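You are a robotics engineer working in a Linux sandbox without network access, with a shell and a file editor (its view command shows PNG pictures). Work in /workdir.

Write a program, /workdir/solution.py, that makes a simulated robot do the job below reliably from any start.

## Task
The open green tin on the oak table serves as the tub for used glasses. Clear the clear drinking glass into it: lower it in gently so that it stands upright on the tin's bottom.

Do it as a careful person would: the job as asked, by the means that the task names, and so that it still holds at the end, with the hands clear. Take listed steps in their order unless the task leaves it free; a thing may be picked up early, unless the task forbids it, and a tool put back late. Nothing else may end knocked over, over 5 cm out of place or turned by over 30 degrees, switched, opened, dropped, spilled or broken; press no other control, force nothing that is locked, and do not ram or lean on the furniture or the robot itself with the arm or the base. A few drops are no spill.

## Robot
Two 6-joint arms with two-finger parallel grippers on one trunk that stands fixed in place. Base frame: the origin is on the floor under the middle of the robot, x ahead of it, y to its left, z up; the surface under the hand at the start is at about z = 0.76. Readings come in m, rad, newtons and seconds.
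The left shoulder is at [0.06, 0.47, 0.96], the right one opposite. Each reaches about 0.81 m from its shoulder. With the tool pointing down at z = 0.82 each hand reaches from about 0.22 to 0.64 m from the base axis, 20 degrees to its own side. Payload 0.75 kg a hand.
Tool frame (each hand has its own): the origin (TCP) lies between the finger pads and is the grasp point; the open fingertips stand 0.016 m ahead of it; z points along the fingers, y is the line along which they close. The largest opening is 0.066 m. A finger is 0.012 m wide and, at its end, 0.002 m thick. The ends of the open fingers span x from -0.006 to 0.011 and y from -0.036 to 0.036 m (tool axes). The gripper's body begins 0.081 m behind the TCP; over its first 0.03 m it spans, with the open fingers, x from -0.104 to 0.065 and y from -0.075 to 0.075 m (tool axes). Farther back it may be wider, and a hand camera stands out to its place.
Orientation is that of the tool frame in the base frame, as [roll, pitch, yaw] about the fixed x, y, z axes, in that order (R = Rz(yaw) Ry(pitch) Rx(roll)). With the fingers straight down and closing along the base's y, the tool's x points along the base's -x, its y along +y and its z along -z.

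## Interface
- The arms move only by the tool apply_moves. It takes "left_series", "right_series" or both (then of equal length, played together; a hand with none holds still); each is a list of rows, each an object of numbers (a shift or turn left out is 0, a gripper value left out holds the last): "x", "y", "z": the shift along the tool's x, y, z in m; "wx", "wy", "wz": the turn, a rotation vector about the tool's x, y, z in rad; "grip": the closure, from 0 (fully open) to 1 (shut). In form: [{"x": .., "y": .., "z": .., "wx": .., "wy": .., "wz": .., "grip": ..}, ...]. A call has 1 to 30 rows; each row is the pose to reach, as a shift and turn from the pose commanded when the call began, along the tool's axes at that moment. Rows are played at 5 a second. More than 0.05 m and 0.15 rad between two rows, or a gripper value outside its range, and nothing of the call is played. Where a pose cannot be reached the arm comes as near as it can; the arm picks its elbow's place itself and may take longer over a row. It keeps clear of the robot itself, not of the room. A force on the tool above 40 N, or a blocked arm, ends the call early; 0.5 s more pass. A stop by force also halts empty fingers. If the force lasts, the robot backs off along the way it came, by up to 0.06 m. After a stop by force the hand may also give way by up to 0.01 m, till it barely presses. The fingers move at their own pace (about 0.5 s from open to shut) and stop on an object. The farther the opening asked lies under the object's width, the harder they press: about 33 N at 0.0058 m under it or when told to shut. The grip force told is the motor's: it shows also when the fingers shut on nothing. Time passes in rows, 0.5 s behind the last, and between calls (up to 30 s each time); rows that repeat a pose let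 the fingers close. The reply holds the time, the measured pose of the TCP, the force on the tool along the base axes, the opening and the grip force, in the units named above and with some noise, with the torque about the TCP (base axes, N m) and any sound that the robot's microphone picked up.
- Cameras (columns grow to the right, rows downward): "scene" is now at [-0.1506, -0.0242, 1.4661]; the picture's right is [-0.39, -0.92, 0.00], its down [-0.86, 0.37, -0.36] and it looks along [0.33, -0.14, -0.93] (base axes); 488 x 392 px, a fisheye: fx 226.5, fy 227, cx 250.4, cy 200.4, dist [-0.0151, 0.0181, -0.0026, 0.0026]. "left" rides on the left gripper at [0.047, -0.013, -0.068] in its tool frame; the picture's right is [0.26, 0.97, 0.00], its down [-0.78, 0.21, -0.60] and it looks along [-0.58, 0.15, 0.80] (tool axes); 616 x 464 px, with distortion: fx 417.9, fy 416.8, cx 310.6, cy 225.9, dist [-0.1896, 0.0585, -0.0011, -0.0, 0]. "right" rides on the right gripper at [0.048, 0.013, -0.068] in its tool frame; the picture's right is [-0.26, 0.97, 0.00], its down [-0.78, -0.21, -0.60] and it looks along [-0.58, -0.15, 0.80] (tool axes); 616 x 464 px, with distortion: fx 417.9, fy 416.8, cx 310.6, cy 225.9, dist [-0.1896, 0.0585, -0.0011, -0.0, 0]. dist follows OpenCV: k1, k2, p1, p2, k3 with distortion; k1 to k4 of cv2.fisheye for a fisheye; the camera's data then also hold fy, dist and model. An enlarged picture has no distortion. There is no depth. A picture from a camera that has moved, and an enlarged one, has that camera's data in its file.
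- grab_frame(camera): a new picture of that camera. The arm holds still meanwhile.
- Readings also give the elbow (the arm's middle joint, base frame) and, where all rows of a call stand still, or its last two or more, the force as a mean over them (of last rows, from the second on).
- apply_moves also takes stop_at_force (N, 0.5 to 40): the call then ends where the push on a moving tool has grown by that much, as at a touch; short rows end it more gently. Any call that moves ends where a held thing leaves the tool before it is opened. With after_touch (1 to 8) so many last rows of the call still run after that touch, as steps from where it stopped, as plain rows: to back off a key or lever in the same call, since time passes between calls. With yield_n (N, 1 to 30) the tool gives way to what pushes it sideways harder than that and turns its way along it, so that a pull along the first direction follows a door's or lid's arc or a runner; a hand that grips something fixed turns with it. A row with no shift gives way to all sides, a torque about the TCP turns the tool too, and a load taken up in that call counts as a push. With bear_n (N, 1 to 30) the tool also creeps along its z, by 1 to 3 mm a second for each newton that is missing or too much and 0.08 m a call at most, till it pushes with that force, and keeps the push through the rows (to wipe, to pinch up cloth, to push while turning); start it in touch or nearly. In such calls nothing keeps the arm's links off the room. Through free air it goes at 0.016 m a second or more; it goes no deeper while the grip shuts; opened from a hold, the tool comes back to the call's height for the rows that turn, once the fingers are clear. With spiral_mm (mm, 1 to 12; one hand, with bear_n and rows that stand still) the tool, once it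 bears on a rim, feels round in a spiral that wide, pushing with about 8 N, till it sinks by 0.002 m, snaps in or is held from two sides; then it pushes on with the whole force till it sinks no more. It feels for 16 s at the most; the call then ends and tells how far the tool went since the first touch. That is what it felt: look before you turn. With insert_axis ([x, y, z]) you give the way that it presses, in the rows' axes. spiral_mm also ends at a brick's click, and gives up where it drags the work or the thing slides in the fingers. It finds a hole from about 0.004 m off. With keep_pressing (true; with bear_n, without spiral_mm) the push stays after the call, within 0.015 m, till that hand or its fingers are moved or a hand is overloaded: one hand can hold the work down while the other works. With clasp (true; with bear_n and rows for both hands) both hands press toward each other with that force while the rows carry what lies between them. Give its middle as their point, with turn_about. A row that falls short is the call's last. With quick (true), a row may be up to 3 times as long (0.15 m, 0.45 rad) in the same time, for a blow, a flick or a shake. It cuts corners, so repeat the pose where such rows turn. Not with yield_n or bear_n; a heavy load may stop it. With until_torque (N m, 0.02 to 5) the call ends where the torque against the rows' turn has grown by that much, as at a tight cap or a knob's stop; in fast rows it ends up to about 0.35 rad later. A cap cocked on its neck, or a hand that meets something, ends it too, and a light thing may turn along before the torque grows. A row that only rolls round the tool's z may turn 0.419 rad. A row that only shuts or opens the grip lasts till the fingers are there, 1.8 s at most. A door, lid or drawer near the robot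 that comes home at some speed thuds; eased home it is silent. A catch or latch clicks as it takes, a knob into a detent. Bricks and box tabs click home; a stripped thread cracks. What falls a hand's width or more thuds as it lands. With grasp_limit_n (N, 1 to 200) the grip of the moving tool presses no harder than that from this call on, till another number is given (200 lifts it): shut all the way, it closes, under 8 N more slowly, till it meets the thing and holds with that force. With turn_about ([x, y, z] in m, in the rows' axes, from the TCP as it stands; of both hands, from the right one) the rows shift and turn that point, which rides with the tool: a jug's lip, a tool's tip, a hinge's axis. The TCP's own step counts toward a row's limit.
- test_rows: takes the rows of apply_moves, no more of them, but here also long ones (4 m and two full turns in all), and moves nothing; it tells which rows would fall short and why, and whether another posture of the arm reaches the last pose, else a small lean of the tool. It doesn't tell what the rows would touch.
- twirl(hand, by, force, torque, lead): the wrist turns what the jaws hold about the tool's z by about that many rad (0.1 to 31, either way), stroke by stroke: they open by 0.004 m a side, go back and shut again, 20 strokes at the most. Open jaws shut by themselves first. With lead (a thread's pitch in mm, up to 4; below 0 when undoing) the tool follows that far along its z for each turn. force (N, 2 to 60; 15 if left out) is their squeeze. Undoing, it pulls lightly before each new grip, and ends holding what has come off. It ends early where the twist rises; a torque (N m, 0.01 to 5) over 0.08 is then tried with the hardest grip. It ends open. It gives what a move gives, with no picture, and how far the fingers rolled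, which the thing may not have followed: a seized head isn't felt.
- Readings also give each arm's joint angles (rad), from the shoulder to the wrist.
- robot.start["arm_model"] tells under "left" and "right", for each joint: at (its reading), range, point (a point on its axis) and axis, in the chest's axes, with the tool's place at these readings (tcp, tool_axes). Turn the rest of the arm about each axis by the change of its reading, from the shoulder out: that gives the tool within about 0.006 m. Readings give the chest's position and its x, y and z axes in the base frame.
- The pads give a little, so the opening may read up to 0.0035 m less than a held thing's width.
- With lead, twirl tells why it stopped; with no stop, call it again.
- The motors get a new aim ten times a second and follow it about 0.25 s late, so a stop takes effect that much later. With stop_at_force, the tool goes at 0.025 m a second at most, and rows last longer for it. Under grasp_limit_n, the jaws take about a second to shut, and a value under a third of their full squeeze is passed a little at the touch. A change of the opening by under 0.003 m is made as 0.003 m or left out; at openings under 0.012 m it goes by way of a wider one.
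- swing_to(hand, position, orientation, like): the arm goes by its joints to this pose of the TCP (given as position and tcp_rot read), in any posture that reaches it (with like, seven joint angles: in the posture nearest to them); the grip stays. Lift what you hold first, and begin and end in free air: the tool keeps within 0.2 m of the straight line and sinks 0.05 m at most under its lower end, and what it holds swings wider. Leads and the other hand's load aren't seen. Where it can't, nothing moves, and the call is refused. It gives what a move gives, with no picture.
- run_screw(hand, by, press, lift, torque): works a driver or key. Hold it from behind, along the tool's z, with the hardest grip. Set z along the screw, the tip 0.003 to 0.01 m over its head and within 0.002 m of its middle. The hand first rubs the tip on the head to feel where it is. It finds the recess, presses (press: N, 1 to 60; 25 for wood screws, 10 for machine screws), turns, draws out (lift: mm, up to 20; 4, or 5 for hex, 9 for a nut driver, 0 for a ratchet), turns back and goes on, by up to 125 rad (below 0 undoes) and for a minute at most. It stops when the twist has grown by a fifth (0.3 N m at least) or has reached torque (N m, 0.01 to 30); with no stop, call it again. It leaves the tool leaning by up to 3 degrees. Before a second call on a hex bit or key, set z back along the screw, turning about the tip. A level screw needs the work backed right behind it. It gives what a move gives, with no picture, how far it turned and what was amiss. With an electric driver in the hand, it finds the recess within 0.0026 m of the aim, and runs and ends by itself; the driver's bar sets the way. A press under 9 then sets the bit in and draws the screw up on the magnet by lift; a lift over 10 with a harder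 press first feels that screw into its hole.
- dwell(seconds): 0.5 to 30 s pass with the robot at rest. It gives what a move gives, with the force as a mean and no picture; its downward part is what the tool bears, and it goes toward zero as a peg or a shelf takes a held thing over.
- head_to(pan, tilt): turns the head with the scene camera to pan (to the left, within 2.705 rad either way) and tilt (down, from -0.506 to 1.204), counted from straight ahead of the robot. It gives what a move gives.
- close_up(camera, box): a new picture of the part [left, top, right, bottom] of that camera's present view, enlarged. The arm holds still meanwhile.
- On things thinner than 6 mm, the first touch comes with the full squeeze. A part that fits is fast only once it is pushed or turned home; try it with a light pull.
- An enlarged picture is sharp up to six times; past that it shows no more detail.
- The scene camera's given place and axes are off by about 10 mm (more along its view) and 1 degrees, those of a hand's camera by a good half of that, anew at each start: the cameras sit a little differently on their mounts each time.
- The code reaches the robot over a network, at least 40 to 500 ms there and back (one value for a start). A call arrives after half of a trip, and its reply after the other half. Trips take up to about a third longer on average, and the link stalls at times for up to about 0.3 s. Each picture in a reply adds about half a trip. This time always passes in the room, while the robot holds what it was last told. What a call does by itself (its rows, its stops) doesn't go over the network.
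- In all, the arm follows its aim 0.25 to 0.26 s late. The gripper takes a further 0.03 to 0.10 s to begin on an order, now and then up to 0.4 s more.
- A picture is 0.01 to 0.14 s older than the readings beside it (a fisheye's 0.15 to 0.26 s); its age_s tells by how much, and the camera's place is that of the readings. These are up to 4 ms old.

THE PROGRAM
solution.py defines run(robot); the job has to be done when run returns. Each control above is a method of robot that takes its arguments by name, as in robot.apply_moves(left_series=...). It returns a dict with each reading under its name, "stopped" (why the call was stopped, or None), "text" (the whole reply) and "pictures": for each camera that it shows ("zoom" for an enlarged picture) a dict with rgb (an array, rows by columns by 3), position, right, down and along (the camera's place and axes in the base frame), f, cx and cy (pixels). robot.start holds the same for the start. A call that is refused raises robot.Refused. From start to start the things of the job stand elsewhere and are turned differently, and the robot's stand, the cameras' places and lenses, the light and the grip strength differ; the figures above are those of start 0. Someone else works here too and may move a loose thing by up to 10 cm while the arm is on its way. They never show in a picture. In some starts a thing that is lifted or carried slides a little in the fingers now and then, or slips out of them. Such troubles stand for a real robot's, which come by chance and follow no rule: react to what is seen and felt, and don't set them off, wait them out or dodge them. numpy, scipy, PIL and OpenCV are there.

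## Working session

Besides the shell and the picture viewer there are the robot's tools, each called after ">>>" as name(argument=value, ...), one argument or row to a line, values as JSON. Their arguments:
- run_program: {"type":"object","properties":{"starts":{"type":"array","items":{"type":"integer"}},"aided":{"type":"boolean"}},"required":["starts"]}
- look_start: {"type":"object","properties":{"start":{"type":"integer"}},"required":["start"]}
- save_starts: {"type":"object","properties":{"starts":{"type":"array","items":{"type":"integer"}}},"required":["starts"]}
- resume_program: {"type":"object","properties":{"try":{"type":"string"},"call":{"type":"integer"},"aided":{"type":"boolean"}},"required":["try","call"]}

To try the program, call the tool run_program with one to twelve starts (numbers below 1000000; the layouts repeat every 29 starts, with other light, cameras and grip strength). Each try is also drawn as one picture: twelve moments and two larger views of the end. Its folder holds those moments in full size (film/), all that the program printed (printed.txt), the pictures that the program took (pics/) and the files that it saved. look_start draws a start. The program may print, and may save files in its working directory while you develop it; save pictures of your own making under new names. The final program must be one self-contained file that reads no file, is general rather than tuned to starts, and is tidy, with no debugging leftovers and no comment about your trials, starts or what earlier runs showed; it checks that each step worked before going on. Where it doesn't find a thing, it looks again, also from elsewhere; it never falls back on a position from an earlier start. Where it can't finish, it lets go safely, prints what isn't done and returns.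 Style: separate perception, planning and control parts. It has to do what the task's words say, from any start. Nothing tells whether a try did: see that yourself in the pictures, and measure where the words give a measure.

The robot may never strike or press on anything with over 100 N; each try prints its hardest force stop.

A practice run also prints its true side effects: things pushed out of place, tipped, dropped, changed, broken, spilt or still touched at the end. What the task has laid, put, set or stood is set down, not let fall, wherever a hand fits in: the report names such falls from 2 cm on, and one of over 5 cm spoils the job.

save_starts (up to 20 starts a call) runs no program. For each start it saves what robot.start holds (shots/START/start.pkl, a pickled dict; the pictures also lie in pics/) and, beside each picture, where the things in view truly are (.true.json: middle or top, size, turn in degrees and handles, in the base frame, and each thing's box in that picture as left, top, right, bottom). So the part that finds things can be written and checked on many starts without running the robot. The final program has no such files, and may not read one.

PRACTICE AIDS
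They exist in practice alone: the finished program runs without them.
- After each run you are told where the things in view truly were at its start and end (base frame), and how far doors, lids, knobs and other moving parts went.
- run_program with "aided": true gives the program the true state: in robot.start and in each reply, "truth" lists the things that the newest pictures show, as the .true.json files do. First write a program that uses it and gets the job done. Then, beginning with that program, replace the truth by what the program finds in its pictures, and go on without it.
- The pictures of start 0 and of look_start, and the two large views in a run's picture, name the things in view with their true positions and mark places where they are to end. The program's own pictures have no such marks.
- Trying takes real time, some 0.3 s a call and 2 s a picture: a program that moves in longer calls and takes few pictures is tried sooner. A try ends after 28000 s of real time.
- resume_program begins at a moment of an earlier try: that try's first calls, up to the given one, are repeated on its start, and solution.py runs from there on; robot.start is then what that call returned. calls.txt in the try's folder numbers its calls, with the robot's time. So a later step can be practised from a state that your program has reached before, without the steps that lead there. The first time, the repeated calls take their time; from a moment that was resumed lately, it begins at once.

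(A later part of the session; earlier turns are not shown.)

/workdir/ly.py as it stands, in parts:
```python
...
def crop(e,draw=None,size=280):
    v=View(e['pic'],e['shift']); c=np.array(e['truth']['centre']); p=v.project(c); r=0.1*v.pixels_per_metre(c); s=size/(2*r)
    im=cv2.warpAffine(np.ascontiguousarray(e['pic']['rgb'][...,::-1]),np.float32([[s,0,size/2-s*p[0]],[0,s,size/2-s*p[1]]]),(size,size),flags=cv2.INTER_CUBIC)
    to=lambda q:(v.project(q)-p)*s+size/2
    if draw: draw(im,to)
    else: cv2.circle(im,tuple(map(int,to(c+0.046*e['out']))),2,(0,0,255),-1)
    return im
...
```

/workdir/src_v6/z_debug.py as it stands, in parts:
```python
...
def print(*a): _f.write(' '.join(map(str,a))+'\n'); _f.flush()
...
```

```bash
cd /workdir && sed -n 860,1290p solution.py
```

```text
    def relax(self):
        """Undo the shoulder's pull after a lift, which would raise the hand further as the elbow straightens."""
        self.follow([self.pose.shifted(min(self.slack - 0.028, 0.0) * UP)])

    def slide(self, shift):
        """Take the standing glass's weight, and slide it.

        The slide is one brisk row, since a slowly bending elbow would trip the force stop.
        """
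        taut = self.pose.shifted(self.slack * UP)
        self.follow([taut, taut.shifted(shift + 0.004 * UP)])

    def hoist(self, z):
        """Straight up, with no other correction, which keeps the joints' friction balanced."""
        for _ in range(5):
            now = self.pose
            if now.position[2] > z - 0.012:
                return
            rise = z - now.position[2] + self.slack
            self.follow([now.shifted(up * UP) for up in np.linspace(0.0, rise, int(rise / 0.012) + 2)[1:]])
        raise Setback(f"the {self.hand} arm does not rise")

    def move(self, goal, speed, tolerance):
        """Move, and make up for what the joints lag, till the tool is at the goal or as near as it reaches."""
        goal = self.reachable(goal)
        for _ in range(6):
            aim = self.eased(goal)
            stopped = self.step(aim, speed)
            shift, turn = self.missing(aim.skewed(self.skew))
            if np.linalg.norm(shift) < tolerance and np.linalg.norm(turn) < 0.015 + 3.0 * tolerance:
                return
            if stopped and stretch(self.hand, self.pose) < EASY_STRETCH:
                raise Setback(f"the {self.hand} arm was stopped: {stopped}")
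            if self.bearing_down > self.OBSTACLE and goal.position[2] < self.pose.position[2]:
                break
        if np.linalg.norm(shift) > tolerance + 0.006:
            raise Setback(f"the {self.hand} arm does not get to its goal")

    def rise_to(self, z):
        if self.pose.position[2] < z - 0.015:
            now = self.true_pose
            self.move(Pose(at_height(now.position, z), now.rotation), 0.12, 0.015)

    def lower_to_touch(self, goal):
        """Sink in shrinking steps to a touch, or 0.02 past the goal; returns the height left to the goal."""
        friction = [3.0]
        for _ in range(60):
            before = self.pose.position[2]
            left = before - goal.position[2]
            limit = np.interp(left, [0.01, 0.025], [np.median(friction) + self.TOUCH, self.OBSTACLE])
            if left < -0.02 or self.bearing_down > limit:
                break
            drop = float(np.clip(0.22 * left, 0.003, 0.016))
            self.step(self.reachable(Pose(at_height(goal.position, before - drop), goal.rotation)), 0.04)
            if before - self.pose.position[2] > 0.7 * drop and self.bearing_down > 0.0:
                friction.append(self.bearing_down)
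        return self.pose.position[2] - goal.position[2]

    def view(self):
        """A picture from the hand's camera, whose place is calibrated on the open fingers."""
        picture = self.link.picture(self.hand)
        if self.reading("finger_gap") > FULL_OPENING - 0.001:
            offset, clarity = camera_offset(View(picture), self.pose)
            if clarity > self.fingers_seen:
                self.camera_offset, self.fingers_seen = offset, clarity
        return View(picture, self.pose.rotation @ self.camera_offset)

    def locate(self, circles, z):
        """The middle of the first circle that lies level at about that height, else None.

        The circle also tells how the hand truly leans.
        """
        for circle in filter(None, circles):
            centre, misread = straighten(circle, self.pose)
            if abs(centre[2] - z) < 0.025 and circle.normal[2] > np.cos(np.radians(12.0)):
                self.skew = self.pose.rotation.T @ misread @ self.pose.rotation
                return centre
        return None


class Head:
    """The scene camera; shift brings what it sees in line with what the hands see."""

    def __init__(self, link):
        self.link = link
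        self.shift = np.zeros(3)
        self.picture = None         # the wide view since the head last turned

    def turn(self, pan, tilt):
        self.link.call("head_to", pan=float(pan), tilt=float(tilt))
        self.picture = self.link.picture("scene")

    def face(self, point):
        sight = point - self.picture["position"]
        self.turn(np.arctan2(sight[1], sight[0]), np.arctan2(-sight[2], np.linalg.norm(level(sight))))

    def close_up(self, point, half):
        """An enlarged view of the surroundings of a point, or None if that is out of sight."""
        wide = View(self.picture, self.shift)
        size = np.array(wide.rgb.shape[1::-1])
        middle = wide.project(point)
        if np.any(middle < 20) or np.any(middle > size - 20):
            return None
        reach = np.clip(half * wide.pixels_per_metre(point), 38, 120)
        box = np.r_[np.maximum(middle - reach, 0), np.minimum(middle + reach, size - 1)]
        reply = self.link.call("close_up", camera="scene", box=[int(edge) for edge in box])
        return View(reply["pictures"]["zoom"], self.shift)

    def tin_near(self, place, set_height=False):
        """The middle of the tin's rim; with set_height, its known height corrects the camera's."""
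        view = self.close_up(place, 0.22)
        for candidate in tin_candidates(view, place, 0.14, 0.007) if view else []:
            rim = fit_tin(view, candidate, 0.015)
            if rim and abs(rim.centre[2] - place[2]) < 0.06:
                if set_height:
                    self.shift[2] += place[2] - rim.centre[2]
                    return at_height(rim.centre, place[2])
                return view.onto(rim.centre, place[2])
        return None

    def find_tin(self, pans):
        for pan in pans:
            self.turn(pan, 0.8)
            middle = np.array([0.3, 0.0, TABLE_Z + TIN_HEIGHT])
            for candidate in tin_candidates(View(self.picture, self.shift), middle, 1.1, 0.016):
                self.face(candidate)
                tin = self.tin_near(candidate, set_height=True)
                if tin is not None:
                    return tin
        return None

    def glass_near(self, place, half):
        view = self.close_up(place, half + 0.06)
        for rim in find_rims(view, place, half + 0.04, 0.015) if view else []:
            if rim.support > 0.62 and -0.025 < rim.centre[2] - RIM_Z < 0.055:
                return view.onto(rim.centre, RIM_Z)
        return None

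    def find_glass(self, tin, likely):
        """Search where it is likely to be, then all within the arms' reach, outward from the tin."""
        tiles = level_grid(at_height(tin, RIM_Z) + [0.0, 0.15, 0.0], 1.5, 0.3).reshape(-1, 3)
        tiles = tiles[(nearest_shoulder(tiles) < 0.95) & (tiles[:, 0] > 0.0)]
        tiles = sorted(tiles, key=lambda tile: apart(tile, tin))
        for tile in ([] if likely is None else [at_height(likely, RIM_Z)]) + tiles:
            glass = self.glass_near(tile, 0.18)
            if glass is not None and nearest_shoulder(glass) < 0.8:
                return glass
        return None

    def find_lying(self, likely, table):
        """The glass on its side, somewhere round the place where it last stood."""
        tiles = level_grid(at_height(likely, LYING_Z), 0.26, 0.26).reshape(-1, 3)
        views = ((self.close_up(tile, 0.24), tile) for tile in tiles)
        matches = (find_lying(view, tile, 0.14, table) for view, tile in views if view)
        return max(filter(None, matches), key=lambda match: match.support, default=None)


class Job:
    ROUNDS = 12
    TRAVEL_Z = 0.99
    RESTS = (0.0, -0.5, 1.3)        # how far the idle arms turn inward, each leaving other parts in view

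    def __init__(self, robot):
        link = Link(robot)
        self.arms = {hand: Arm(link, hand) for hand in SHOULDERS}
        self.head = Head(link)
        self.tin = self.glass = self.table = None
        self.aligned_to = None      # the hand by which the scene camera was last aligned
        self.pickup = None          # the pose in which the held glass was taken, and the way out of it
        self.last_try = None        # the last hold, and where the glass stood for it
        self.failed = Counter()     # fruitless tries, by hand and side
        self.lowered = False        # whether the last try set the glass down in the tin

    def do(self):
        """Work in rounds, each from a fresh look. Returns what is not done, or None."""
        trouble = "the glass is still outside the tin"
        for rounds_left in range(self.ROUNDS, -1, -1):
            try:
                if not self.survey():
                    self.right_glass()
                elif in_tin(self.glass, self.tin) and (self.lowered or not rounds_left):
                    return None if self.lowered else "the glass fell into the tin"
                elif rounds_left:
                    self.carry_once()
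            except Setback as setback:
                print(f"Setback: {setback}.")
                self.let_go()
                if isinstance(setback, Impasse) and isinstance(trouble, Impasse):
                    break
                trouble = setback
        with suppress(Setback):
            self.rest()
        return str(trouble)

    def rest(self, inward=0.0):
        for hand, arm in self.arms.items():
            if arm.pinching:
                raise Setback("the glass is still in the hand")
            goal = rest_pose(hand, inward)
            if np.linalg.norm(arm.pose.position - goal.position) > 0.04:
                arm.rise_to(self.TRAVEL_Z)
                arm.move(goal, 0.24, 0.03)
            if arm.reading("finger_gap") < FULL_OPENING - 0.002:
                arm.set_opening(FULL_OPENING)

    def survey(self):
        """Look for tin and glass, moving head and arms where they are hidden; tells whether the glass stands."""
        tin_seen = False
        for inward in self.RESTS:
            self.rest(inward)
            tin = None if self.tin is None else self.head.tin_near(self.tin)
            if tin is None and not tin_seen:
                self.tin = tin = self.head.find_tin((0.0, 0.8, -0.8) if inward else (0.0,))
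                self.aligned_to = None
            if tin is None:
                continue
            self.tin, tin_seen = tin, True
            glass = self.head.find_glass(tin, self.glass)
            if glass is not None:
                self.glass = glass
                return True
        if not tin_seen:
            raise Impasse("the tin is not to be seen")
        return False

    def find_lying(self):
        """The glass on its side, round the place where it last stood."""
        for inward in self.RESTS if self.table else ():
            self.rest(inward)
            lying = self.head.find_lying(self.glass, self.table)
            if lying:
                return lying
        raise Impasse("the glass is not to be seen on the table")

    def see_lying(self, arm, expected):
        """The middle of the lying glass, as the hand sees it."""
        for distance in (0.24, 0.32):
            arm.move(looking_pose(arm.hand, expected.middle, distance, 0.0), 0.24, 0.02)
            seen = find_lying(arm.view(), expected.middle, 0.06, self.table)
            if seen and np.cos(seen.azimuth - expected.azimuth) > 0.9:
                return seen.middle
        raise Setback("the hand does not see the glass lying there")

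    def right_glass(self):
        """Push the glass from its side onto its foot; the next survey shows whether that worked."""
        lying = self.find_lying()
        print("The glass lies on its side.")
        track = righting_track(lying, self.table)
        push = None if track is None else plan_push(track, self.tin)
        if push is None:
            raise Impasse("the glass lies where it cannot be stood up")
        self.rest()
        arm = self.arms[push[0]]
        correction = self.see_lying(arm, lying) - lying.middle
        poses = [pose.shifted(correction) for pose in push[1]]
        arm.move(arm.reachable(poses[0].shifted(0.08 * UP), EASY_STRETCH), 0.12, 0.012)
        arm.set_opening(0.028)
        if arm.lower_to_touch(poses[0].shifted(0.012 * UP)) > 0.0:
            raise Setback("the fingers came down on something")
        arm.move(poses[0], 0.05, 0.004)         # from below, to take up the shoulder's slack
        arm.follow([pose.skewed(arm.skew) for pose in poses[1:]])
        self.glass, self.last_try = lying.middle, None

    def plan(self):
        middle = at_height((self.glass + self.tin) / 2, TABLE_Z)
        view = self.head.close_up(middle, 0.38) or View(self.head.picture, self.head.shift)
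        for tolerance in (1.0, 1.6, 2.5):
            self.table = map_table(view, middle, self.glass, tolerance)
            leg = plan_leg(self.glass, self.tin, self.table, self.failed)
            if leg.feasible:
                break
        return leg

    def carry_once(self):
        if self.last_try and apart(self.last_try[1], self.glass) < 0.03:
            self.failed[self.last_try[0].hand, self.last_try[0].side] += 1
        self.last_try, self.lowered = None, False
        leg = self.plan()
        if self.aligned_to != leg.last_hand:
            self.align_head(self.arms[leg.last_hand])
            if not self.survey():
                return
            leg = self.plan()
        if not leg.feasible:
            raise Setback("the glass or the tin is out of the arms' reach")
        self.last_try = leg.hold, self.glass
        hold, rim = self.pick(leg)
        if leg.spot is None:
            self.put_in_tin(hold, rim)
        else:
            self.put_on_table(hold, rim, leg.spot)

    def align_head(self, arm):
        """See the tin with a hand and with the scene camera at once, and remove the difference."""
        arm.move(looking_pose(arm.hand, self.tin, 0.34, np.radians(20.0)), 0.24, 0.02)
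        view = arm.view()
        rims = (fit_tin(view, place, 0.08) for place in tin_candidates(view, self.tin, 0.16, 0.007))
        by_hand = arm.locate(rims, self.tin[2])
        by_head = self.head.tin_near(self.tin)
        if by_hand is None or by_head is None or apart(by_hand, by_head) > 0.09:
            raise Setback("the hand and the scene camera do not see the tin alike")
        self.head.shift += level(by_hand - by_head)
        self.tin, self.aligned_to = by_head + level(by_hand - by_head), arm.hand

    def see_rim(self, arm, expected, half):
        rim = arm.locate(find_rims(arm.view(), expected, half, 0.08), RIM_Z)
        if rim is None or apart(rim, expected) > 0.045:
            raise Setback("the glass is no longer where it was seen")
        return rim + 0.001 * UP

    def pick(self, leg):
        """Pinch the glass; returns the hold taken and where the rim was."""
        arm = self.arms[leg.hold.hand]

        def suit(rim):
            target = self.tin if leg.spot is None else rim + leg.spot - self.glass
            hold = leg.hold.refined(arm.skew, rim, target, leg.spot is None, self.table.at(self.glass) < 0.07)
            return hold, hold.best_heading(rim, self.tin, False)[1]

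        arm.move(looking_pose(arm.hand, self.glass, 0.23, max(leg.hold.lean - 0.4, 0.0)), 0.24, 0.02)
        rim = self.see_rim(arm, self.glass, 0.12)
        hold, heading = suit(rim)
        for _ in range(3):
            arm.move(arm.reachable(hold.near_look(rim, heading), PICK_STRETCH), 0.12, 0.005)
            before, rim = rim, self.see_rim(arm, rim, 0.06)
            hold, heading = suit(rim)
            if np.linalg.norm(rim - before) < 0.01:
                break
        pinch, way_in = hold.pose(rim, heading), hold.approach(heading)
        arm.set_opening(WORK_OPENING)
        if hold.lean > NEAR_LOOK_LEAN:      # the hand dips while the elbow bends
            arm.step(arm.reachable(pinch.shifted(way_in + 0.03 * UP)), 0.08)
        arm.move(pinch.shifted(way_in), 0.08, 0.006)
        arm.move(pinch.shifted(0.4 * way_in), 0.06, 0.004)
        arm.move(pinch, 0.04, 0.0025)
        arm.set_opening(0.03, 0.016, 0.0)
        if not arm.pinching:
            raise Setback("the fingers missed the glass's wall")
        self.pickup = arm.reachable(pinch), way_in
        return hold, rim

    def lift(self, arm, height):
        """Raise the glass off its place and on to that height above it."""
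        pinch = self.pickup[0]
        for _ in range(3):
            glass = self.glass + level(arm.true_pose.position - pinch.position)
            shift = slide_before_lift(arm.hand, arm.pose, glass, self.tin, self.table)
            if np.linalg.norm(shift) < 0.011:
                break
            arm.slide(shift)
        arm.hoist(pinch.position[2] + TABLE_LIFT)
        if height > TABLE_LIFT:
            raised = Pose(at_height(arm.pose.position, pinch.position[2] + height), pinch.rotation)
            arm.move(arm.reachable(raised, EASY_STRETCH + 0.005), 0.08, 0.008)

    def put_on_table(self, hold, rim, spot):
        """Carry the glass toward the spot, as far as the arm reaches, and set it down."""
        arm, way = self.arms[hold.hand], level(spot - self.glass)
        for share in np.linspace(1.0, 0.0, 41):
            heading = hold.best_heading(rim + share * way, self.tin, True)[1]
            goal = hold.pose(rim + share * way, heading)
            if apart(arm.reachable(goal).position, goal.position) < GLASS_HEIGHT * SPARE_LEAN + 0.002:
                break
        self.lift(arm, TABLE_LIFT)
        if stretch(hold.hand, goal) > stretch(hold.hand, arm.true_pose) + 0.015:
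            arm.relax()
        arm.move(goal.shifted(TABLE_LIFT * UP), 0.1, 0.006)
        self.set_down(arm, goal, hold.approach(heading))
        self.glass = self.glass + share * way

    def put_in_tin(self, hold, rim):
        arm = self.arms[hold.hand]
        misread_height = rim[2] - RIM_Z - TIN_FLOOR * in_tin(self.glass, self.tin)
        self.lift(arm, TIN_LIFT)
        seen = self.head.tin_near(self.tin)
        if seen is None:        # the arm may hide it from here; it is checked again from above
            seen = self.tin
        for _ in range(3):
            if seen is None:
                break
            self.tin = seen
            heading = hold.best_heading(self.tin, self.tin, True)[1]
            goal = hold.pose_in_tin(self.tin, heading).shifted(misread_height * UP)
            above = arm.reachable(goal.shifted((TIN_LIFT - TIN_FLOOR) * UP))
            if apart(above.position, goal.position) + hold.tin_setback > 0.04:
                raise Setback("the tin is out of this hold's reach")
            arm.move(above, 0.12, 0.006)
            seen = self.head.tin_near(self.tin)
            if seen is not None and apart(seen, self.tin) < 0.015:
                self.set_down(arm, goal, hold.approach(heading))
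                self.glass = self.tin
                return
        raise Setback("the tin is not to be seen where it was")

    def set_down(self, arm, goal, way_out):
        """Lower the glass till it stands, open, and draw the fingers out of it."""
        if not -0.02 < arm.lower_to_touch(goal) < 0.05:
            raise Setback("the glass did not come to stand at the height expected")
        arm.set_opening(0.014, WORK_OPENING, shift=0.005 * UP)
        if arm.pinching:
            raise Setback("the fingers did not open")
        self.pickup, self.lowered = None, in_tin(goal.position, self.tin)
        arm.move(arm.true_pose.shifted(way_out + 0.01 * UP), 0.06, 0.012)

    def let_go(self):
        """Stand a glass that is still held back where it was taken, and free the fingers."""
        for arm in self.arms.values():
            if arm.pinching and self.pickup:
                pinch, way_out = self.pickup
                with suppress(Setback):
                    if apart(arm.pose.position, pinch.position) > 0.04:
                        high = pinch.shifted(TIN_LIFT * UP)
                        arm.rise_to(high.position[2])
                        arm.move(high, 0.1, 0.008)
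                with suppress(Setback):
                    below = at_height(arm.pose.position, pinch.position[2])
                    self.set_down(arm, Pose(below, pinch.rotation), way_out)
            if not arm.pinching and arm.reading("finger_gap") < 0.03:
                with suppress(Setback):
                    arm.set_opening(WORK_OPENING)


def run(robot):
    undone = Job(robot).do()
    if undone:
        print(f"Not done: the glass was not lowered to stand in the tin ({undone}).")
    else:
        print("Done: the glass stands upright in the tin.")
```

>>> run_program(
  starts=[427,428,429,430,431,432,433,434],
)

```text
start 427: the program ran to its end; ended at 82 s after 56 calls; force stops 0; side effects: none; picture: runs/044_start427/film.png
truly, at the start (base frame, m): tumbler middle [0.422, -0.108, 0.806], turned -170.0 degrees; games tin middle [0.374, 0.066, 0.802], turned -12.0 degrees; remote power key middle [0.591, 0.272, 0.784], slid to -0.0 (shut 0.0, open 0.002); remote louder key middle [0.625, 0.27, 0.784], slid to -0.0 (shut 0.0, open 0.002); remote channel key middle [0.625, 0.29, 0.784], slid to -0.0 (shut 0.0, open 0.002); remote quieter key middle [0.649, 0.27, 0.784], slid to -0.0 (shut 0.0, open 0.002); remote mute key middle [0.649, 0.29, 0.784], slid to -0.0 (shut 0.0, open 0.002); television remote middle [0.66, 0.28, 0.772], turned 180.0 degrees; sponge middle [0.6, 0.4, 0.776]; lid middle [0.37, 0.55, 0.777], turned 90.0 degrees
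truly, at the end (base frame, m): tumbler middle [0.366, 0.074, 0.81], turned 178.0 degrees; games tin middle [0.374, 0.066, 0.802], turned -12.0 degrees; lid middle [0.37, 0.55, 0.777], turned 90.0 degrees
truly, parts that move: remote power key slides from 0 (shut) to 2 (open) mm: -0 at the start, -0 to -0 on the way, -0 at the end; remote louder key slides from 0 (shut) to 2 (open) mm: -0 at the start, -0 to -0 on the way, -0 at the end; remote channel key slides from 0 (shut) to 2 (open) mm: -0 at the start, -0 to -0 on the way, -0 at the end; remote quieter key slides from 0 (shut) to 2 (open) mm: -0 at the start, -0 to -0 on the way, -0 at the end; remote mute key slides from 0 (shut) to 2 (open) mm: -0 at the start, -0 to -0 on the way, -0 at the end; spray trigger turns from 0 (shut) to 20 (open) degrees: -0 at the start, -0 to -0 on the way, -0 at the end
Done: the glass stands upright in the tin.

start 428: the program ran to its end; ended at 73 s after 60 calls; force stops 0; side effects: none; picture: runs/044_start428/film.png
truly, at the start (base frame, m): tumbler middle [0.42, -0.075, 0.806], turned -172.0 degrees; games tin middle [0.361, 0.146, 0.802], turned -101.0 degrees; remote power key middle [0.6, 0.274, 0.784], slid to -0.0 (shut 0.0, open 0.002); remote channel key middle [0.634, 0.292, 0.784], slid to -0.0 (shut 0.0, open 0.002); remote louder key middle [0.634, 0.272, 0.784], slid to -0.0 (shut 0.0, open 0.002); remote mute key middle [0.658, 0.292, 0.784], slid to -0.0 (shut 0.0, open 0.002); remote quieter key middle [0.658, 0.272, 0.784], slid to -0.0 (shut 0.0, open 0.002); television remote middle [0.669, 0.282, 0.772], turned -180.0 degrees
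truly, at the end (base frame, m): tumbler middle [0.356, 0.136, 0.81], turned 179.0 degrees; games tin middle [0.361, 0.146, 0.802], turned -101.0 degrees; lid middle [0.42, 0.6, 0.777], turned 90.0 degrees
truly, parts that move: remote power key slides from 0 (shut) to 2 (open) mm: -0 at the start, -0 to -0 on the way, -0 at the end; remote channel key slides from 0 (shut) to 2 (open) mm: -0 at the start, -0 to -0 on the way, -0 at the end; remote louder key slides from 0 (shut) to 2 (open) mm: -0 at the start, -0 to -0 on the way, -0 at the end; remote mute key slides from 0 (shut) to 2 (open) mm: -0 at the start, -0 to -0 on the way, -0 at the end; remote quieter key slides from 0 (shut) to 2 (open) mm: -0 at the start, -0 to -0 on the way, -0 at the end; right table drawer slides from 0 (shut) to 330 (open) mm: 0 at the start, 0 to 0 on the way, 0 at the end; left table drawer slides from 0 (shut) to 330 (open) mm: 0 at the start, 0 to 0 on the way, 0 at the end
Done: the glass stands upright in the tin.

start 429: the program ran to its end; ended at 236 s after 236 calls; force stops 0; side effects: none; picture: runs/044_start429/film.png
truly, at the start (base frame, m): tumbler middle [0.308, -0.175, 0.806], turned 49.0 degrees; games tin middle [0.361, 0.072, 0.802], turned 82.0 degrees; remote power key middle [0.504, 0.222, 0.784], slid to -0.0 (shut 0.0, open 0.002); remote louder key middle [0.538, 0.22, 0.784], slid to -0.0 (shut 0.0, open 0.002); remote channel key middle [0.538, 0.24, 0.784], slid to -0.0 (shut 0.0, open 0.002); remote quieter key middle [0.562, 0.22, 0.784], slid to -0.0 (shut 0.0, open 0.002); remote mute key middle [0.562, 0.24, 0.784], slid to -0.0 (shut 0.0, open 0.002); television remote middle [0.573, 0.23, 0.772], turned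 180.0 degrees; sponge middle [0.6, 0.35, 0.776]
truly, at the end (base frame, m): tumbler middle [0.36, 0.075, 0.81], turned -84.0 degrees; games tin middle [0.361, 0.072, 0.802], turned 82.0 degrees; lid middle [0.37, 0.5, 0.777], turned 90.0 degrees; teaspoon middle [0.544, -0.49, 0.767], turned 170.0 degrees; mug middle [0.554, -0.61, 0.807], turned -120.0 degrees; surface cleaner spray middle [0.62, 0.62, 0.895], turned -90.0 degrees
truly, parts that move: remote power key slides from 0 (shut) to 2 (open) mm: -0 at the start, -0 to -0 on the way, -0 at the end; remote louder key slides from 0 (shut) to 2 (open) mm: -0 at the start, -0 to -0 on the way, -0 at the end; remote channel key slides from 0 (shut) to 2 (open) mm: -0 at the start, -0 to -0 on the way, -0 at the end; remote quieter key slides from 0 (shut) to 2 (open) mm: -0 at the start, -0 to -0 on the way, -0 at the end; remote mute key slides from 0 (shut) to 2 (open) mm: -0 at the start, -0 to -0 on the way, -0 at the end; spray trigger turns from 0 (shut) to 20 (open) degrees: -0 at the start, -0 to -0 on the way, -0 at the end; kettle lid turns from 0 (shut) to 82 (open) degrees: -0 at the start, -0 to -0 on the way, -0 at the end
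Setback: the glass is no longer where it was seen.
Setback: the glass slipped out of the fingers.
Setback: the glass slipped out of the fingers.
The glass lies on its side.
Done: the glass stands upright in the tin.

start 430: the program ran to its end; ended at 96 s after 76 calls; force stops 0; side effects: none; picture: runs/044_start430/film.png
truly, at the start (base frame, m): tumbler middle [0.641, 0.344, 0.806], turned 49.0 degrees; games tin middle [0.542, 0.641, 0.802], turned -97.0 degrees
truly, at the end (base frame, m): tumbler middle [0.544, 0.634, 0.81], turned 46.0 degrees; games tin middle [0.542, 0.641, 0.802], turned -97.0 degrees; remote power key middle [0.427, 0.812, 0.784], slid to -0.0 (shut 0.0, open 0.002)
truly, parts that move: remote power key slides from 0 (shut) to 2 (open) mm: -0 at the start, -0 to -0 on the way, -0 at the end; remote louder key slides from 0 (shut) to 2 (open) mm: -0 at the start, -0 to -0 on the way, -0 at the end; remote channel key slides from 0 (shut) to 2 (open) mm: -0 at the start, -0 to -0 on the way, -0 at the end; remote quieter key slides from 0 (shut) to 2 (open) mm: -0 at the start, -0 to -0 on the way, -0 at the end; remote mute key slides from 0 (shut) to 2 (open) mm: -0 at the start, -0 to -0 on the way, -0 at the end; left table drawer slides from 0 (shut) to 330 (open) mm: 0 at the start, 0 to 0 on the way, 0 at the end; right table drawer slides from 0 (shut) to 330 (open) mm: 0 at the start, 0 to 0 on the way, 0 at the end
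Done: the glass stands upright in the tin.

start 431: the program ran to its end; ended at 67 s after 56 calls; force stops 0; side effects: none; picture: runs/044_start431/film.png
truly, at the start (base frame, m): tumbler middle [0.293, -0.212, 0.806], turned 144.0 degrees; games tin middle [0.399, 0.012, 0.802], turned -143.0 degrees; television remote middle [0.541, 0.28, 0.772], turned 180.0 degrees; teaspoon middle [0.512, -0.44, 0.767], turned 170.0 degrees
truly, at the end (base frame, m): tumbler middle [0.399, 0.017, 0.81], turned 113.0 degrees; games tin middle [0.399, 0.012, 0.802], turned -143.0 degrees; lid middle [0.37, 0.55, 0.777], turned 90.0 degrees; mug middle [0.522, -0.56, 0.807], turned -120.0 degrees; teaspoon middle [0.512, -0.44, 0.767], turned 170.0 degrees; remote power key middle [0.472, 0.272, 0.784], slid to -0.0 (shut 0.0, open 0.002); remote channel key middle [0.506, 0.29, 0.784], slid to -0.0 (shut 0.0, open 0.002); remote louder key middle [0.506, 0.27, 0.784], slid to -0.0 (shut 0.0, open 0.002); remote mute key middle [0.53, 0.29, 0.784], slid to -0.0 (shut 0.0, open 0.002); mug middle [0.522, -0.72, 0.807], turned -70.0 degrees
truly, parts that move: remote power key slides from 0 (shut) to 2 (open) mm: -0 at the start, -0 to -0 on the way, -0 at the end; remote louder key slides from 0 (shut) to 2 (open) mm: -0 at the start, -0 to -0 on the way, -0 at the end; remote quieter key slides from 0 (shut) to 2 (open) mm: -0 at the start, -0 to -0 on the way, -0 at the end; remote channel key slides from 0 (shut) to 2 (open) mm: -0 at the start, -0 to -0 on the way, -0 at the end; remote mute key slides from 0 (shut) to 2 (open) mm: -0 at the start, -0 to -0 on the way, -0 at the end; spray trigger turns from 0 (shut) to 20 (open)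 degrees: -0 at the start, -0 to -0 on the way, -0 at the end
Done: the glass stands upright in the tin.

start 432: the program ran to its end; ended at 86 s after 63 calls; force stops 0; side effects: none; picture: runs/044_start432/film.png
truly, at the start (base frame, m): tumbler middle [0.391, -0.656, 0.806], turned -100.0 degrees; games tin middle [0.612, -0.405, 0.802], turned 49.0 degrees
truly, at the end (base frame, m): tumbler middle [0.617, -0.395, 0.81], turned -80.0 degrees; games tin middle [0.612, -0.405, 0.802], turned 49.0 degrees
truly, parts that move: remote power key slides from 0 (shut) to 2 (open) mm: -0 at the start, -0 to -0 on the way, -0 at the end; right table drawer slides from 0 (shut) to 330 (open) mm: 0 at the start, 0 to 0 on the way, 0 at the end; remote louder key slides from 0 (shut) to 2 (open) mm: -0 at the start, -0 to -0 on the way, -0 at the end; remote quieter key slides from 0 (shut) to 2 (open) mm: -0 at the start, -0 to -0 on the way, -0 at the end; remote channel key slides from 0 (shut) to 2 (open) mm: -0 at the start, -0 to -0 on the way, -0 at the end; remote mute key slides from 0 (shut) to 2 (open) mm: -0 at the start, -0 to -0 on the way, -0 at the end; left table drawer slides from 0 (shut) to 330 (open) mm: 0 at the start, 0 to 0 on the way, 0 at the end
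Setback: the glass is no longer where it was seen.
Done: the glass stands upright in the tin.

start 433: the program ran to its end; ended at 71 s after 58 calls; force stops 0; side effects: none; picture: runs/044_start433/film.png
truly, at the start (base frame, m): tumbler middle [0.344, -0.122, 0.806], turned 151.0 degrees; games tin middle [0.401, 0.115, 0.802], turned 100.0 degrees; teaspoon middle [0.499, -0.34, 0.767], turned 170.0 degrees
truly, at the end (base frame, m): tumbler middle [0.396, 0.109, 0.81], turned 158.0 degrees; games tin middle [0.401, 0.115, 0.802], turned 100.0 degrees; remote power key middle [0.459, 0.372, 0.784], slid to -0.0 (shut 0.0, open 0.002); mug middle [0.509, -0.46, 0.807], turned -120.0 degrees; lid middle [0.37, 0.65, 0.777], turned 90.0 degrees; remote channel key middle [0.493, 0.39, 0.784], slid to -0.0 (shut 0.0, open 0.002); mug middle [0.508, -0.62, 0.807], turned -70.0 degrees; remote louder key middle [0.493, 0.37, 0.784], slid to -0.0 (shut 0.0, open 0.002); remote mute key middle [0.517, 0.39, 0.784], slid to -0.0 (shut 0.0, open 0.002); remote quieter key middle [0.517, 0.37, 0.784], slid to -0.0 (shut 0.0, open 0.002); teaspoon middle [0.499, -0.34, 0.767], turned 170.0 degrees; television remote middle [0.528, 0.38, 0.772], turned 180.0 degrees
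truly, parts that move: remote louder key slides from 0 (shut) to 2 (open) mm: -0 at the start, -0 to -0 on the way, -0 at the end; remote mute key slides from 0 (shut) to 2 (open) mm: -0 at the start, -0 to -0 on the way, -0 at the end; remote quieter key slides from 0 (shut) to 2 (open) mm: -0 at the start, -0 to -0 on the way, -0 at the end; remote power key slides from 0 (shut) to 2 (open) mm: -0 at the start, -0 to -0 on the way, -0 at the end; remote channel key slides from 0 (shut) to 2 (open) mm: -0 at the start, -0 to -0 on the way, -0 at the end; right table drawer slides from 0 (shut) to 330 (open) mm: 0 at the start, 0 to 0 on the way, 0 at the end
Done: the glass stands upright in the tin.

start 434: the program ran to its end; ended at 91 s after 63 calls; force stops 0; side effects: none; picture: runs/044_start434/film.png
truly, at the start (base frame, m): tumbler middle [0.327, -0.083, 0.806], turned -131.0 degrees; games tin middle [0.328, 0.12, 0.802], turned -9.0 degrees; remote power key middle [0.489, 0.272, 0.784], slid to -0.0 (shut 0.0, open 0.002); remote louder key middle [0.523, 0.27, 0.784], slid to -0.0 (shut 0.0, open 0.002); remote channel key middle [0.523, 0.29, 0.784], slid to -0.0 (shut 0.0, open 0.002); remote quieter key middle [0.547, 0.27, 0.784], slid to -0.0 (shut 0.0, open 0.002); remote mute key middle [0.547, 0.29, 0.784], slid to -0.0 (shut 0.0, open 0.002); television remote middle [0.558, 0.28, 0.772], turned 180.0 degrees
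truly, at the end (base frame, m): tumbler middle [0.327, 0.119, 0.81], turned -152.0 degrees; games tin middle [0.328, 0.12, 0.802], turned -9.0 degrees; lid middle [0.37, 0.55, 0.777], turned 90.0 degrees; teaspoon middle [0.529, -0.44, 0.767], turned 170.0 degrees; mug middle [0.539, -0.56, 0.807], turned -120.0 degrees; remote power key middle [0.489, 0.272, 0.784], slid to -0.0 (shut 0.0, open 0.002); remote channel key middle [0.523, 0.29, 0.784], slid to -0.0 (shut 0.0, open 0.002); remote louder key middle [0.523, 0.27, 0.784], slid to -0.0 (shut 0.0, open 0.002)
truly, parts that move: remote power key slides from 0 (shut) to 2 (open) mm: -0 at the start, -0 to -0 on the way, -0 at the end; remote louder key slides from 0 (shut) to 2 (open) mm: -0 at the start, -0 to -0 on the way, -0 at the end; remote channel key slides from 0 (shut) to 2 (open) mm: -0 at the start, -0 to -0 on the way, -0 at the end; remote quieter key slides from 0 (shut) to 2 (open) mm: -0 at the start, -0 to -0 on the way, -0 at the end; remote mute key slides from 0 (shut) to 2 (open) mm: -0 at the start, -0 to -0 on the way, -0 at the end
Done: the glass stands upright in the tin.
```

View /workdir/runs/044_start429/film.png

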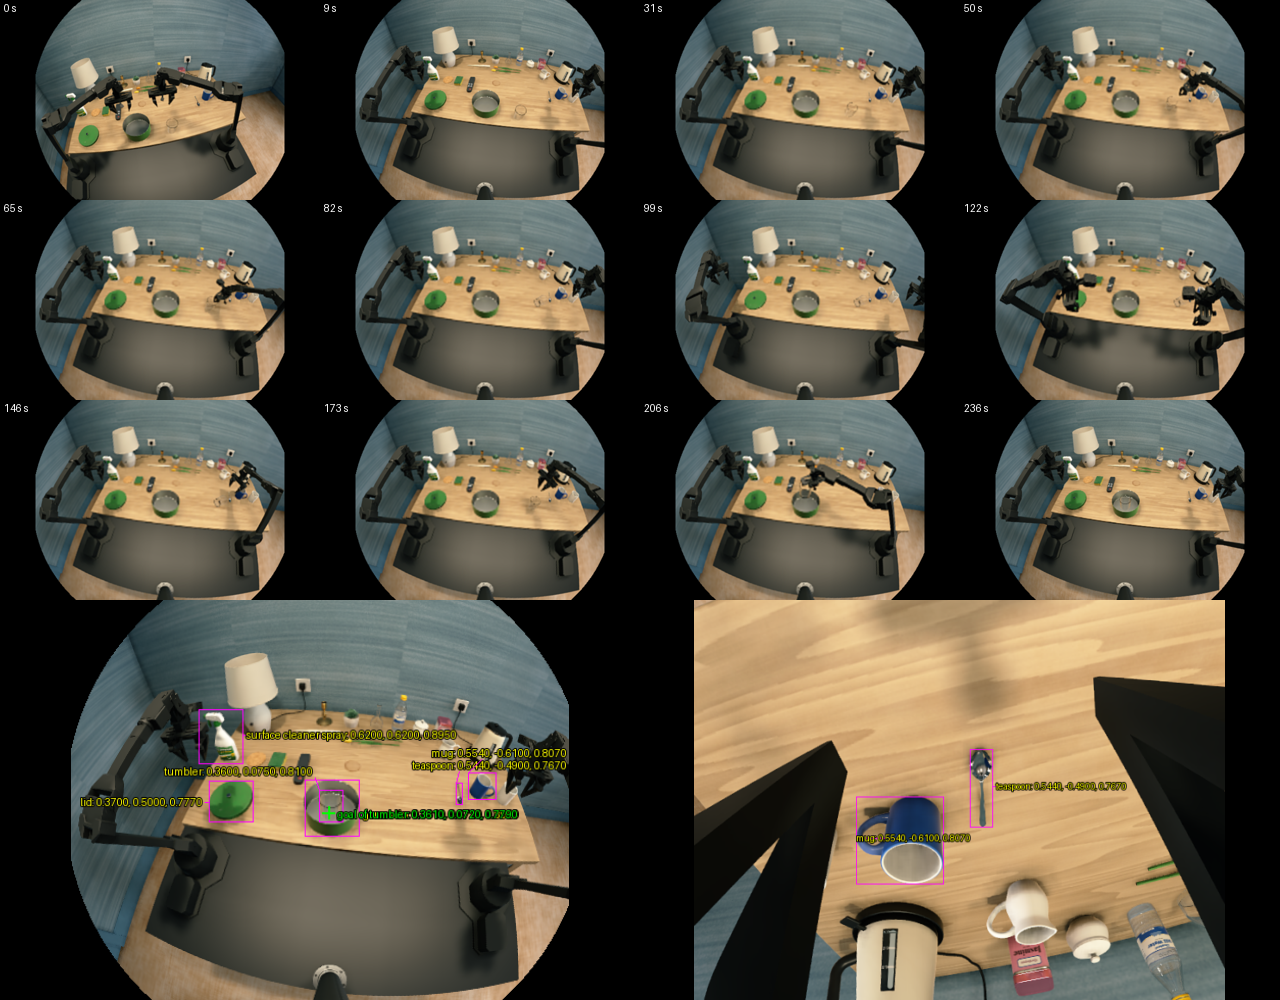

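```bash
cd /workdir && for d in runs/04[234]_*; do echo "$d: $(cmp -s $d/solution.py solution.py && echo same) $(tr '\n' '|' < $d/printed.txt)"; done; ls runs/044_start429/film; python -m pyflakes solution.py 2>/dev/null; grep -n "open(\|pickle\|truth\|imwrite\|np.save\|np.load" solution.py
```

```text
runs/042_start406: same Setback: the glass is no longer where it was seen.|Done: the glass stands upright in the tin.|
runs/042_start407: same Setback: the glass is no longer where it was seen.|Done: the glass stands upright in the tin.|
runs/042_start408: same Setback: the glass slipped out of the fingers.|Done: the glass stands upright in the tin.|
runs/042_start409: same Done: the glass stands upright in the tin.|
runs/042_start410: same Setback: the glass is no longer where it was seen.|Done: the glass stands upright in the tin.|
runs/042_start411: same Done: the glass stands upright in the tin.|
runs/042_start412: same Done: the glass stands upright in the tin.|
runs/042_start413: same Done: the glass stands upright in the tin.|
runs/042_start414: same Done: the glass stands upright in the tin.|
runs/042_start415: same Done: the glass stands upright in the tin.|
runs/042_start416: same Setback: the glass is no longer where it was seen.|Done: the glass stands upright in the tin.|
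runs/042_start417: same Setback: the glass is no longer where it was seen.|Done: the glass stands upright in the tin.|
runs/043_start418: same Done: the glass stands upright in the tin.|
runs/043_start419: same Done: the glass stands upright in the tin.|
runs/043_start420: same Setback: the glass is no longer where it was seen.|Done: the glass stands upright in the tin.|
runs/043_start421: same Setback: the glass slipped out of the fingers.|Done: the glass stands upright in the tin.|
runs/043_start422: same Done: the glass stands upright in the tin.|
runs/043_start423: same Done: the glass stands upright in the tin.|
runs/043_start424: same Done: the glass stands upright in the tin.|
runs/043_start425: same Done: the glass stands upright in the tin.|
runs/043_start426: same Done: the glass stands upright in the tin.|
runs/044_start427: same Done: the glass stands upright in the tin.|
runs/044_start428: same Done: the glass stands upright in the tin.|
runs/044_start429: same Setback: the glass is no longer where it was seen.|Setback: the glass slipped out of the fingers.|Setback: the glass slipped out of the fingers.|The glass lies on its side.|Done: the glass stands upright in the tin.|
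runs/044_start430: same Done: the glass stands upright in the tin.|
runs/044_start431: same Done: the glass stands upright in the tin.|
runs/044_start432: same Setback: the glass is no longer where it was seen.|Done: the glass stands upright in the tin.|
runs/044_start433: same Done: the glass stands upright in the tin.|
runs/044_start434: same Done: the glass stands upright in the tin.|
00_0s.png
01_9s.png
02_31s.png
03_50s.png
04_65s.png
05_82s.png
06_99s.png
07_122s.png
08_146s.png
09_173s.png
10_206s.png
11_236s.png
```

```bash
cd /workdir && python - <<'E'
import glob, os
from PIL import Image, ImageDraw
ds = sorted(glob.glob('runs/04[234]_*'))
W=230
sheet = Image.new('RGB',(W*6,W*5))
for i,d in enumerate(ds):
    z = sorted(glob.glob(d+'/pics/*zoom*.png'))
    im = Image.open(z[-1]).convert('RGB')
    w,h = im.size; s=min(w,h)*0.62
    im = im.crop((int(w/2-s/2),int(h/2-s/2),int(w/2+s/2),int(h/2+s/2))).resize((W,W))
    ImageDraw.Draw(im).text((3,3),d[-3:],fill=(255,255,0))
    sheet.paste(im,((i%6)*W,(i//6)*W))
sheet.save('view/final_ends.png')
print(len(ds))
E
```

```text
29
```

View /workdir/view/final_ends.png

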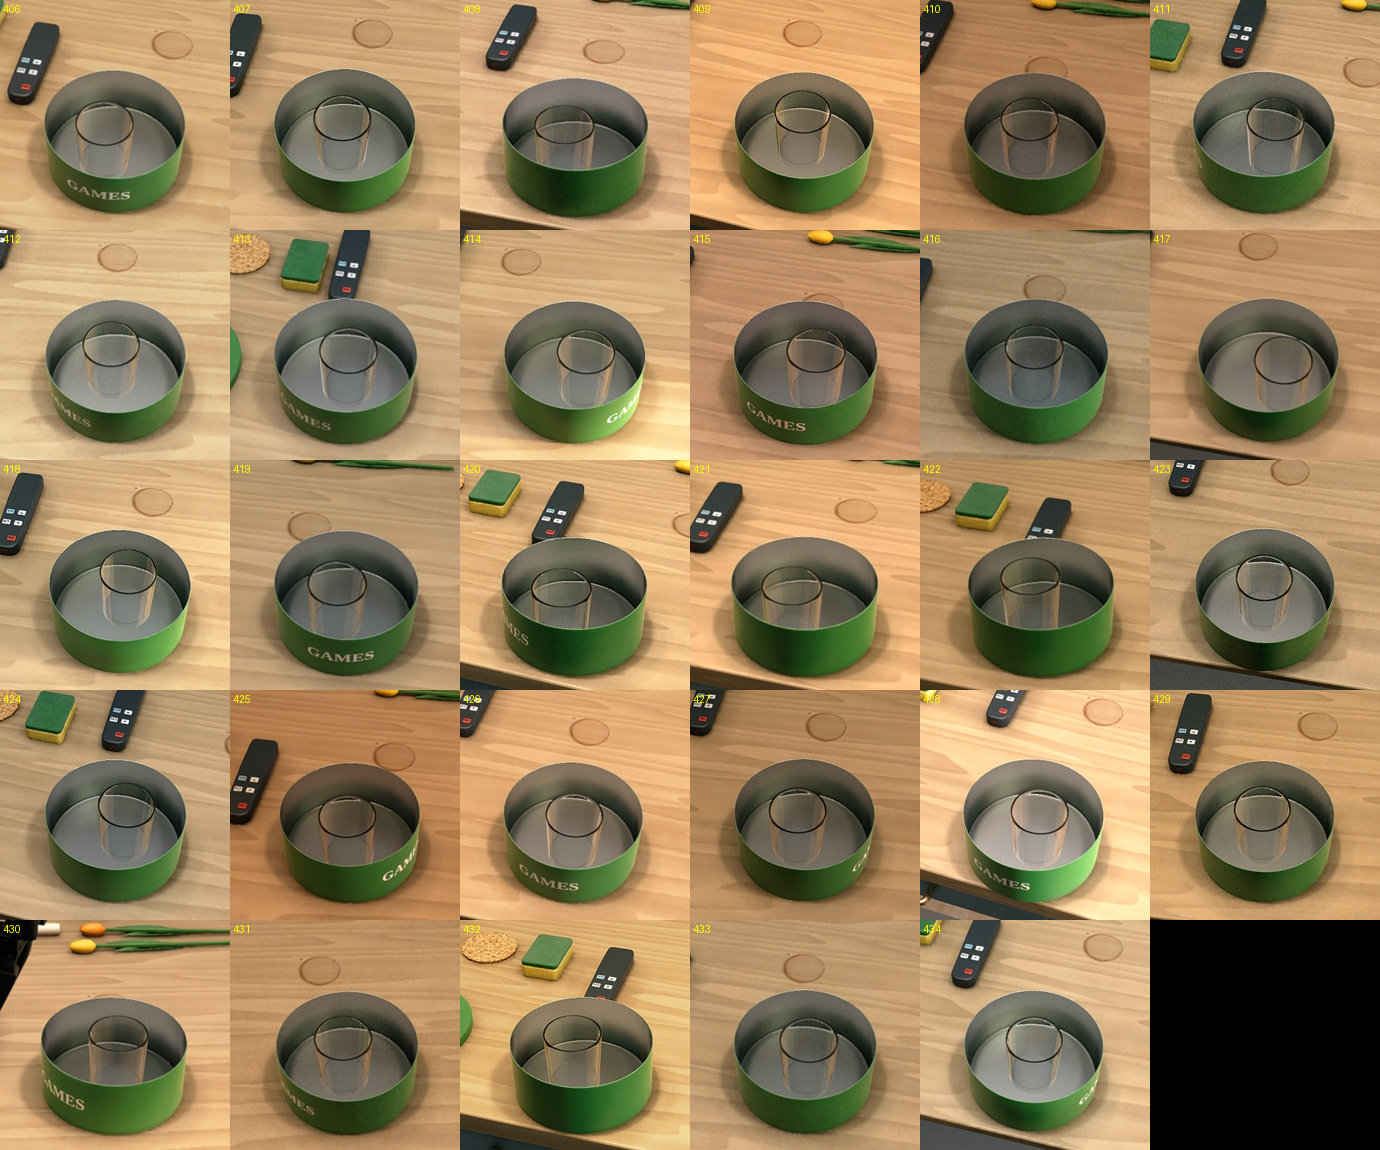

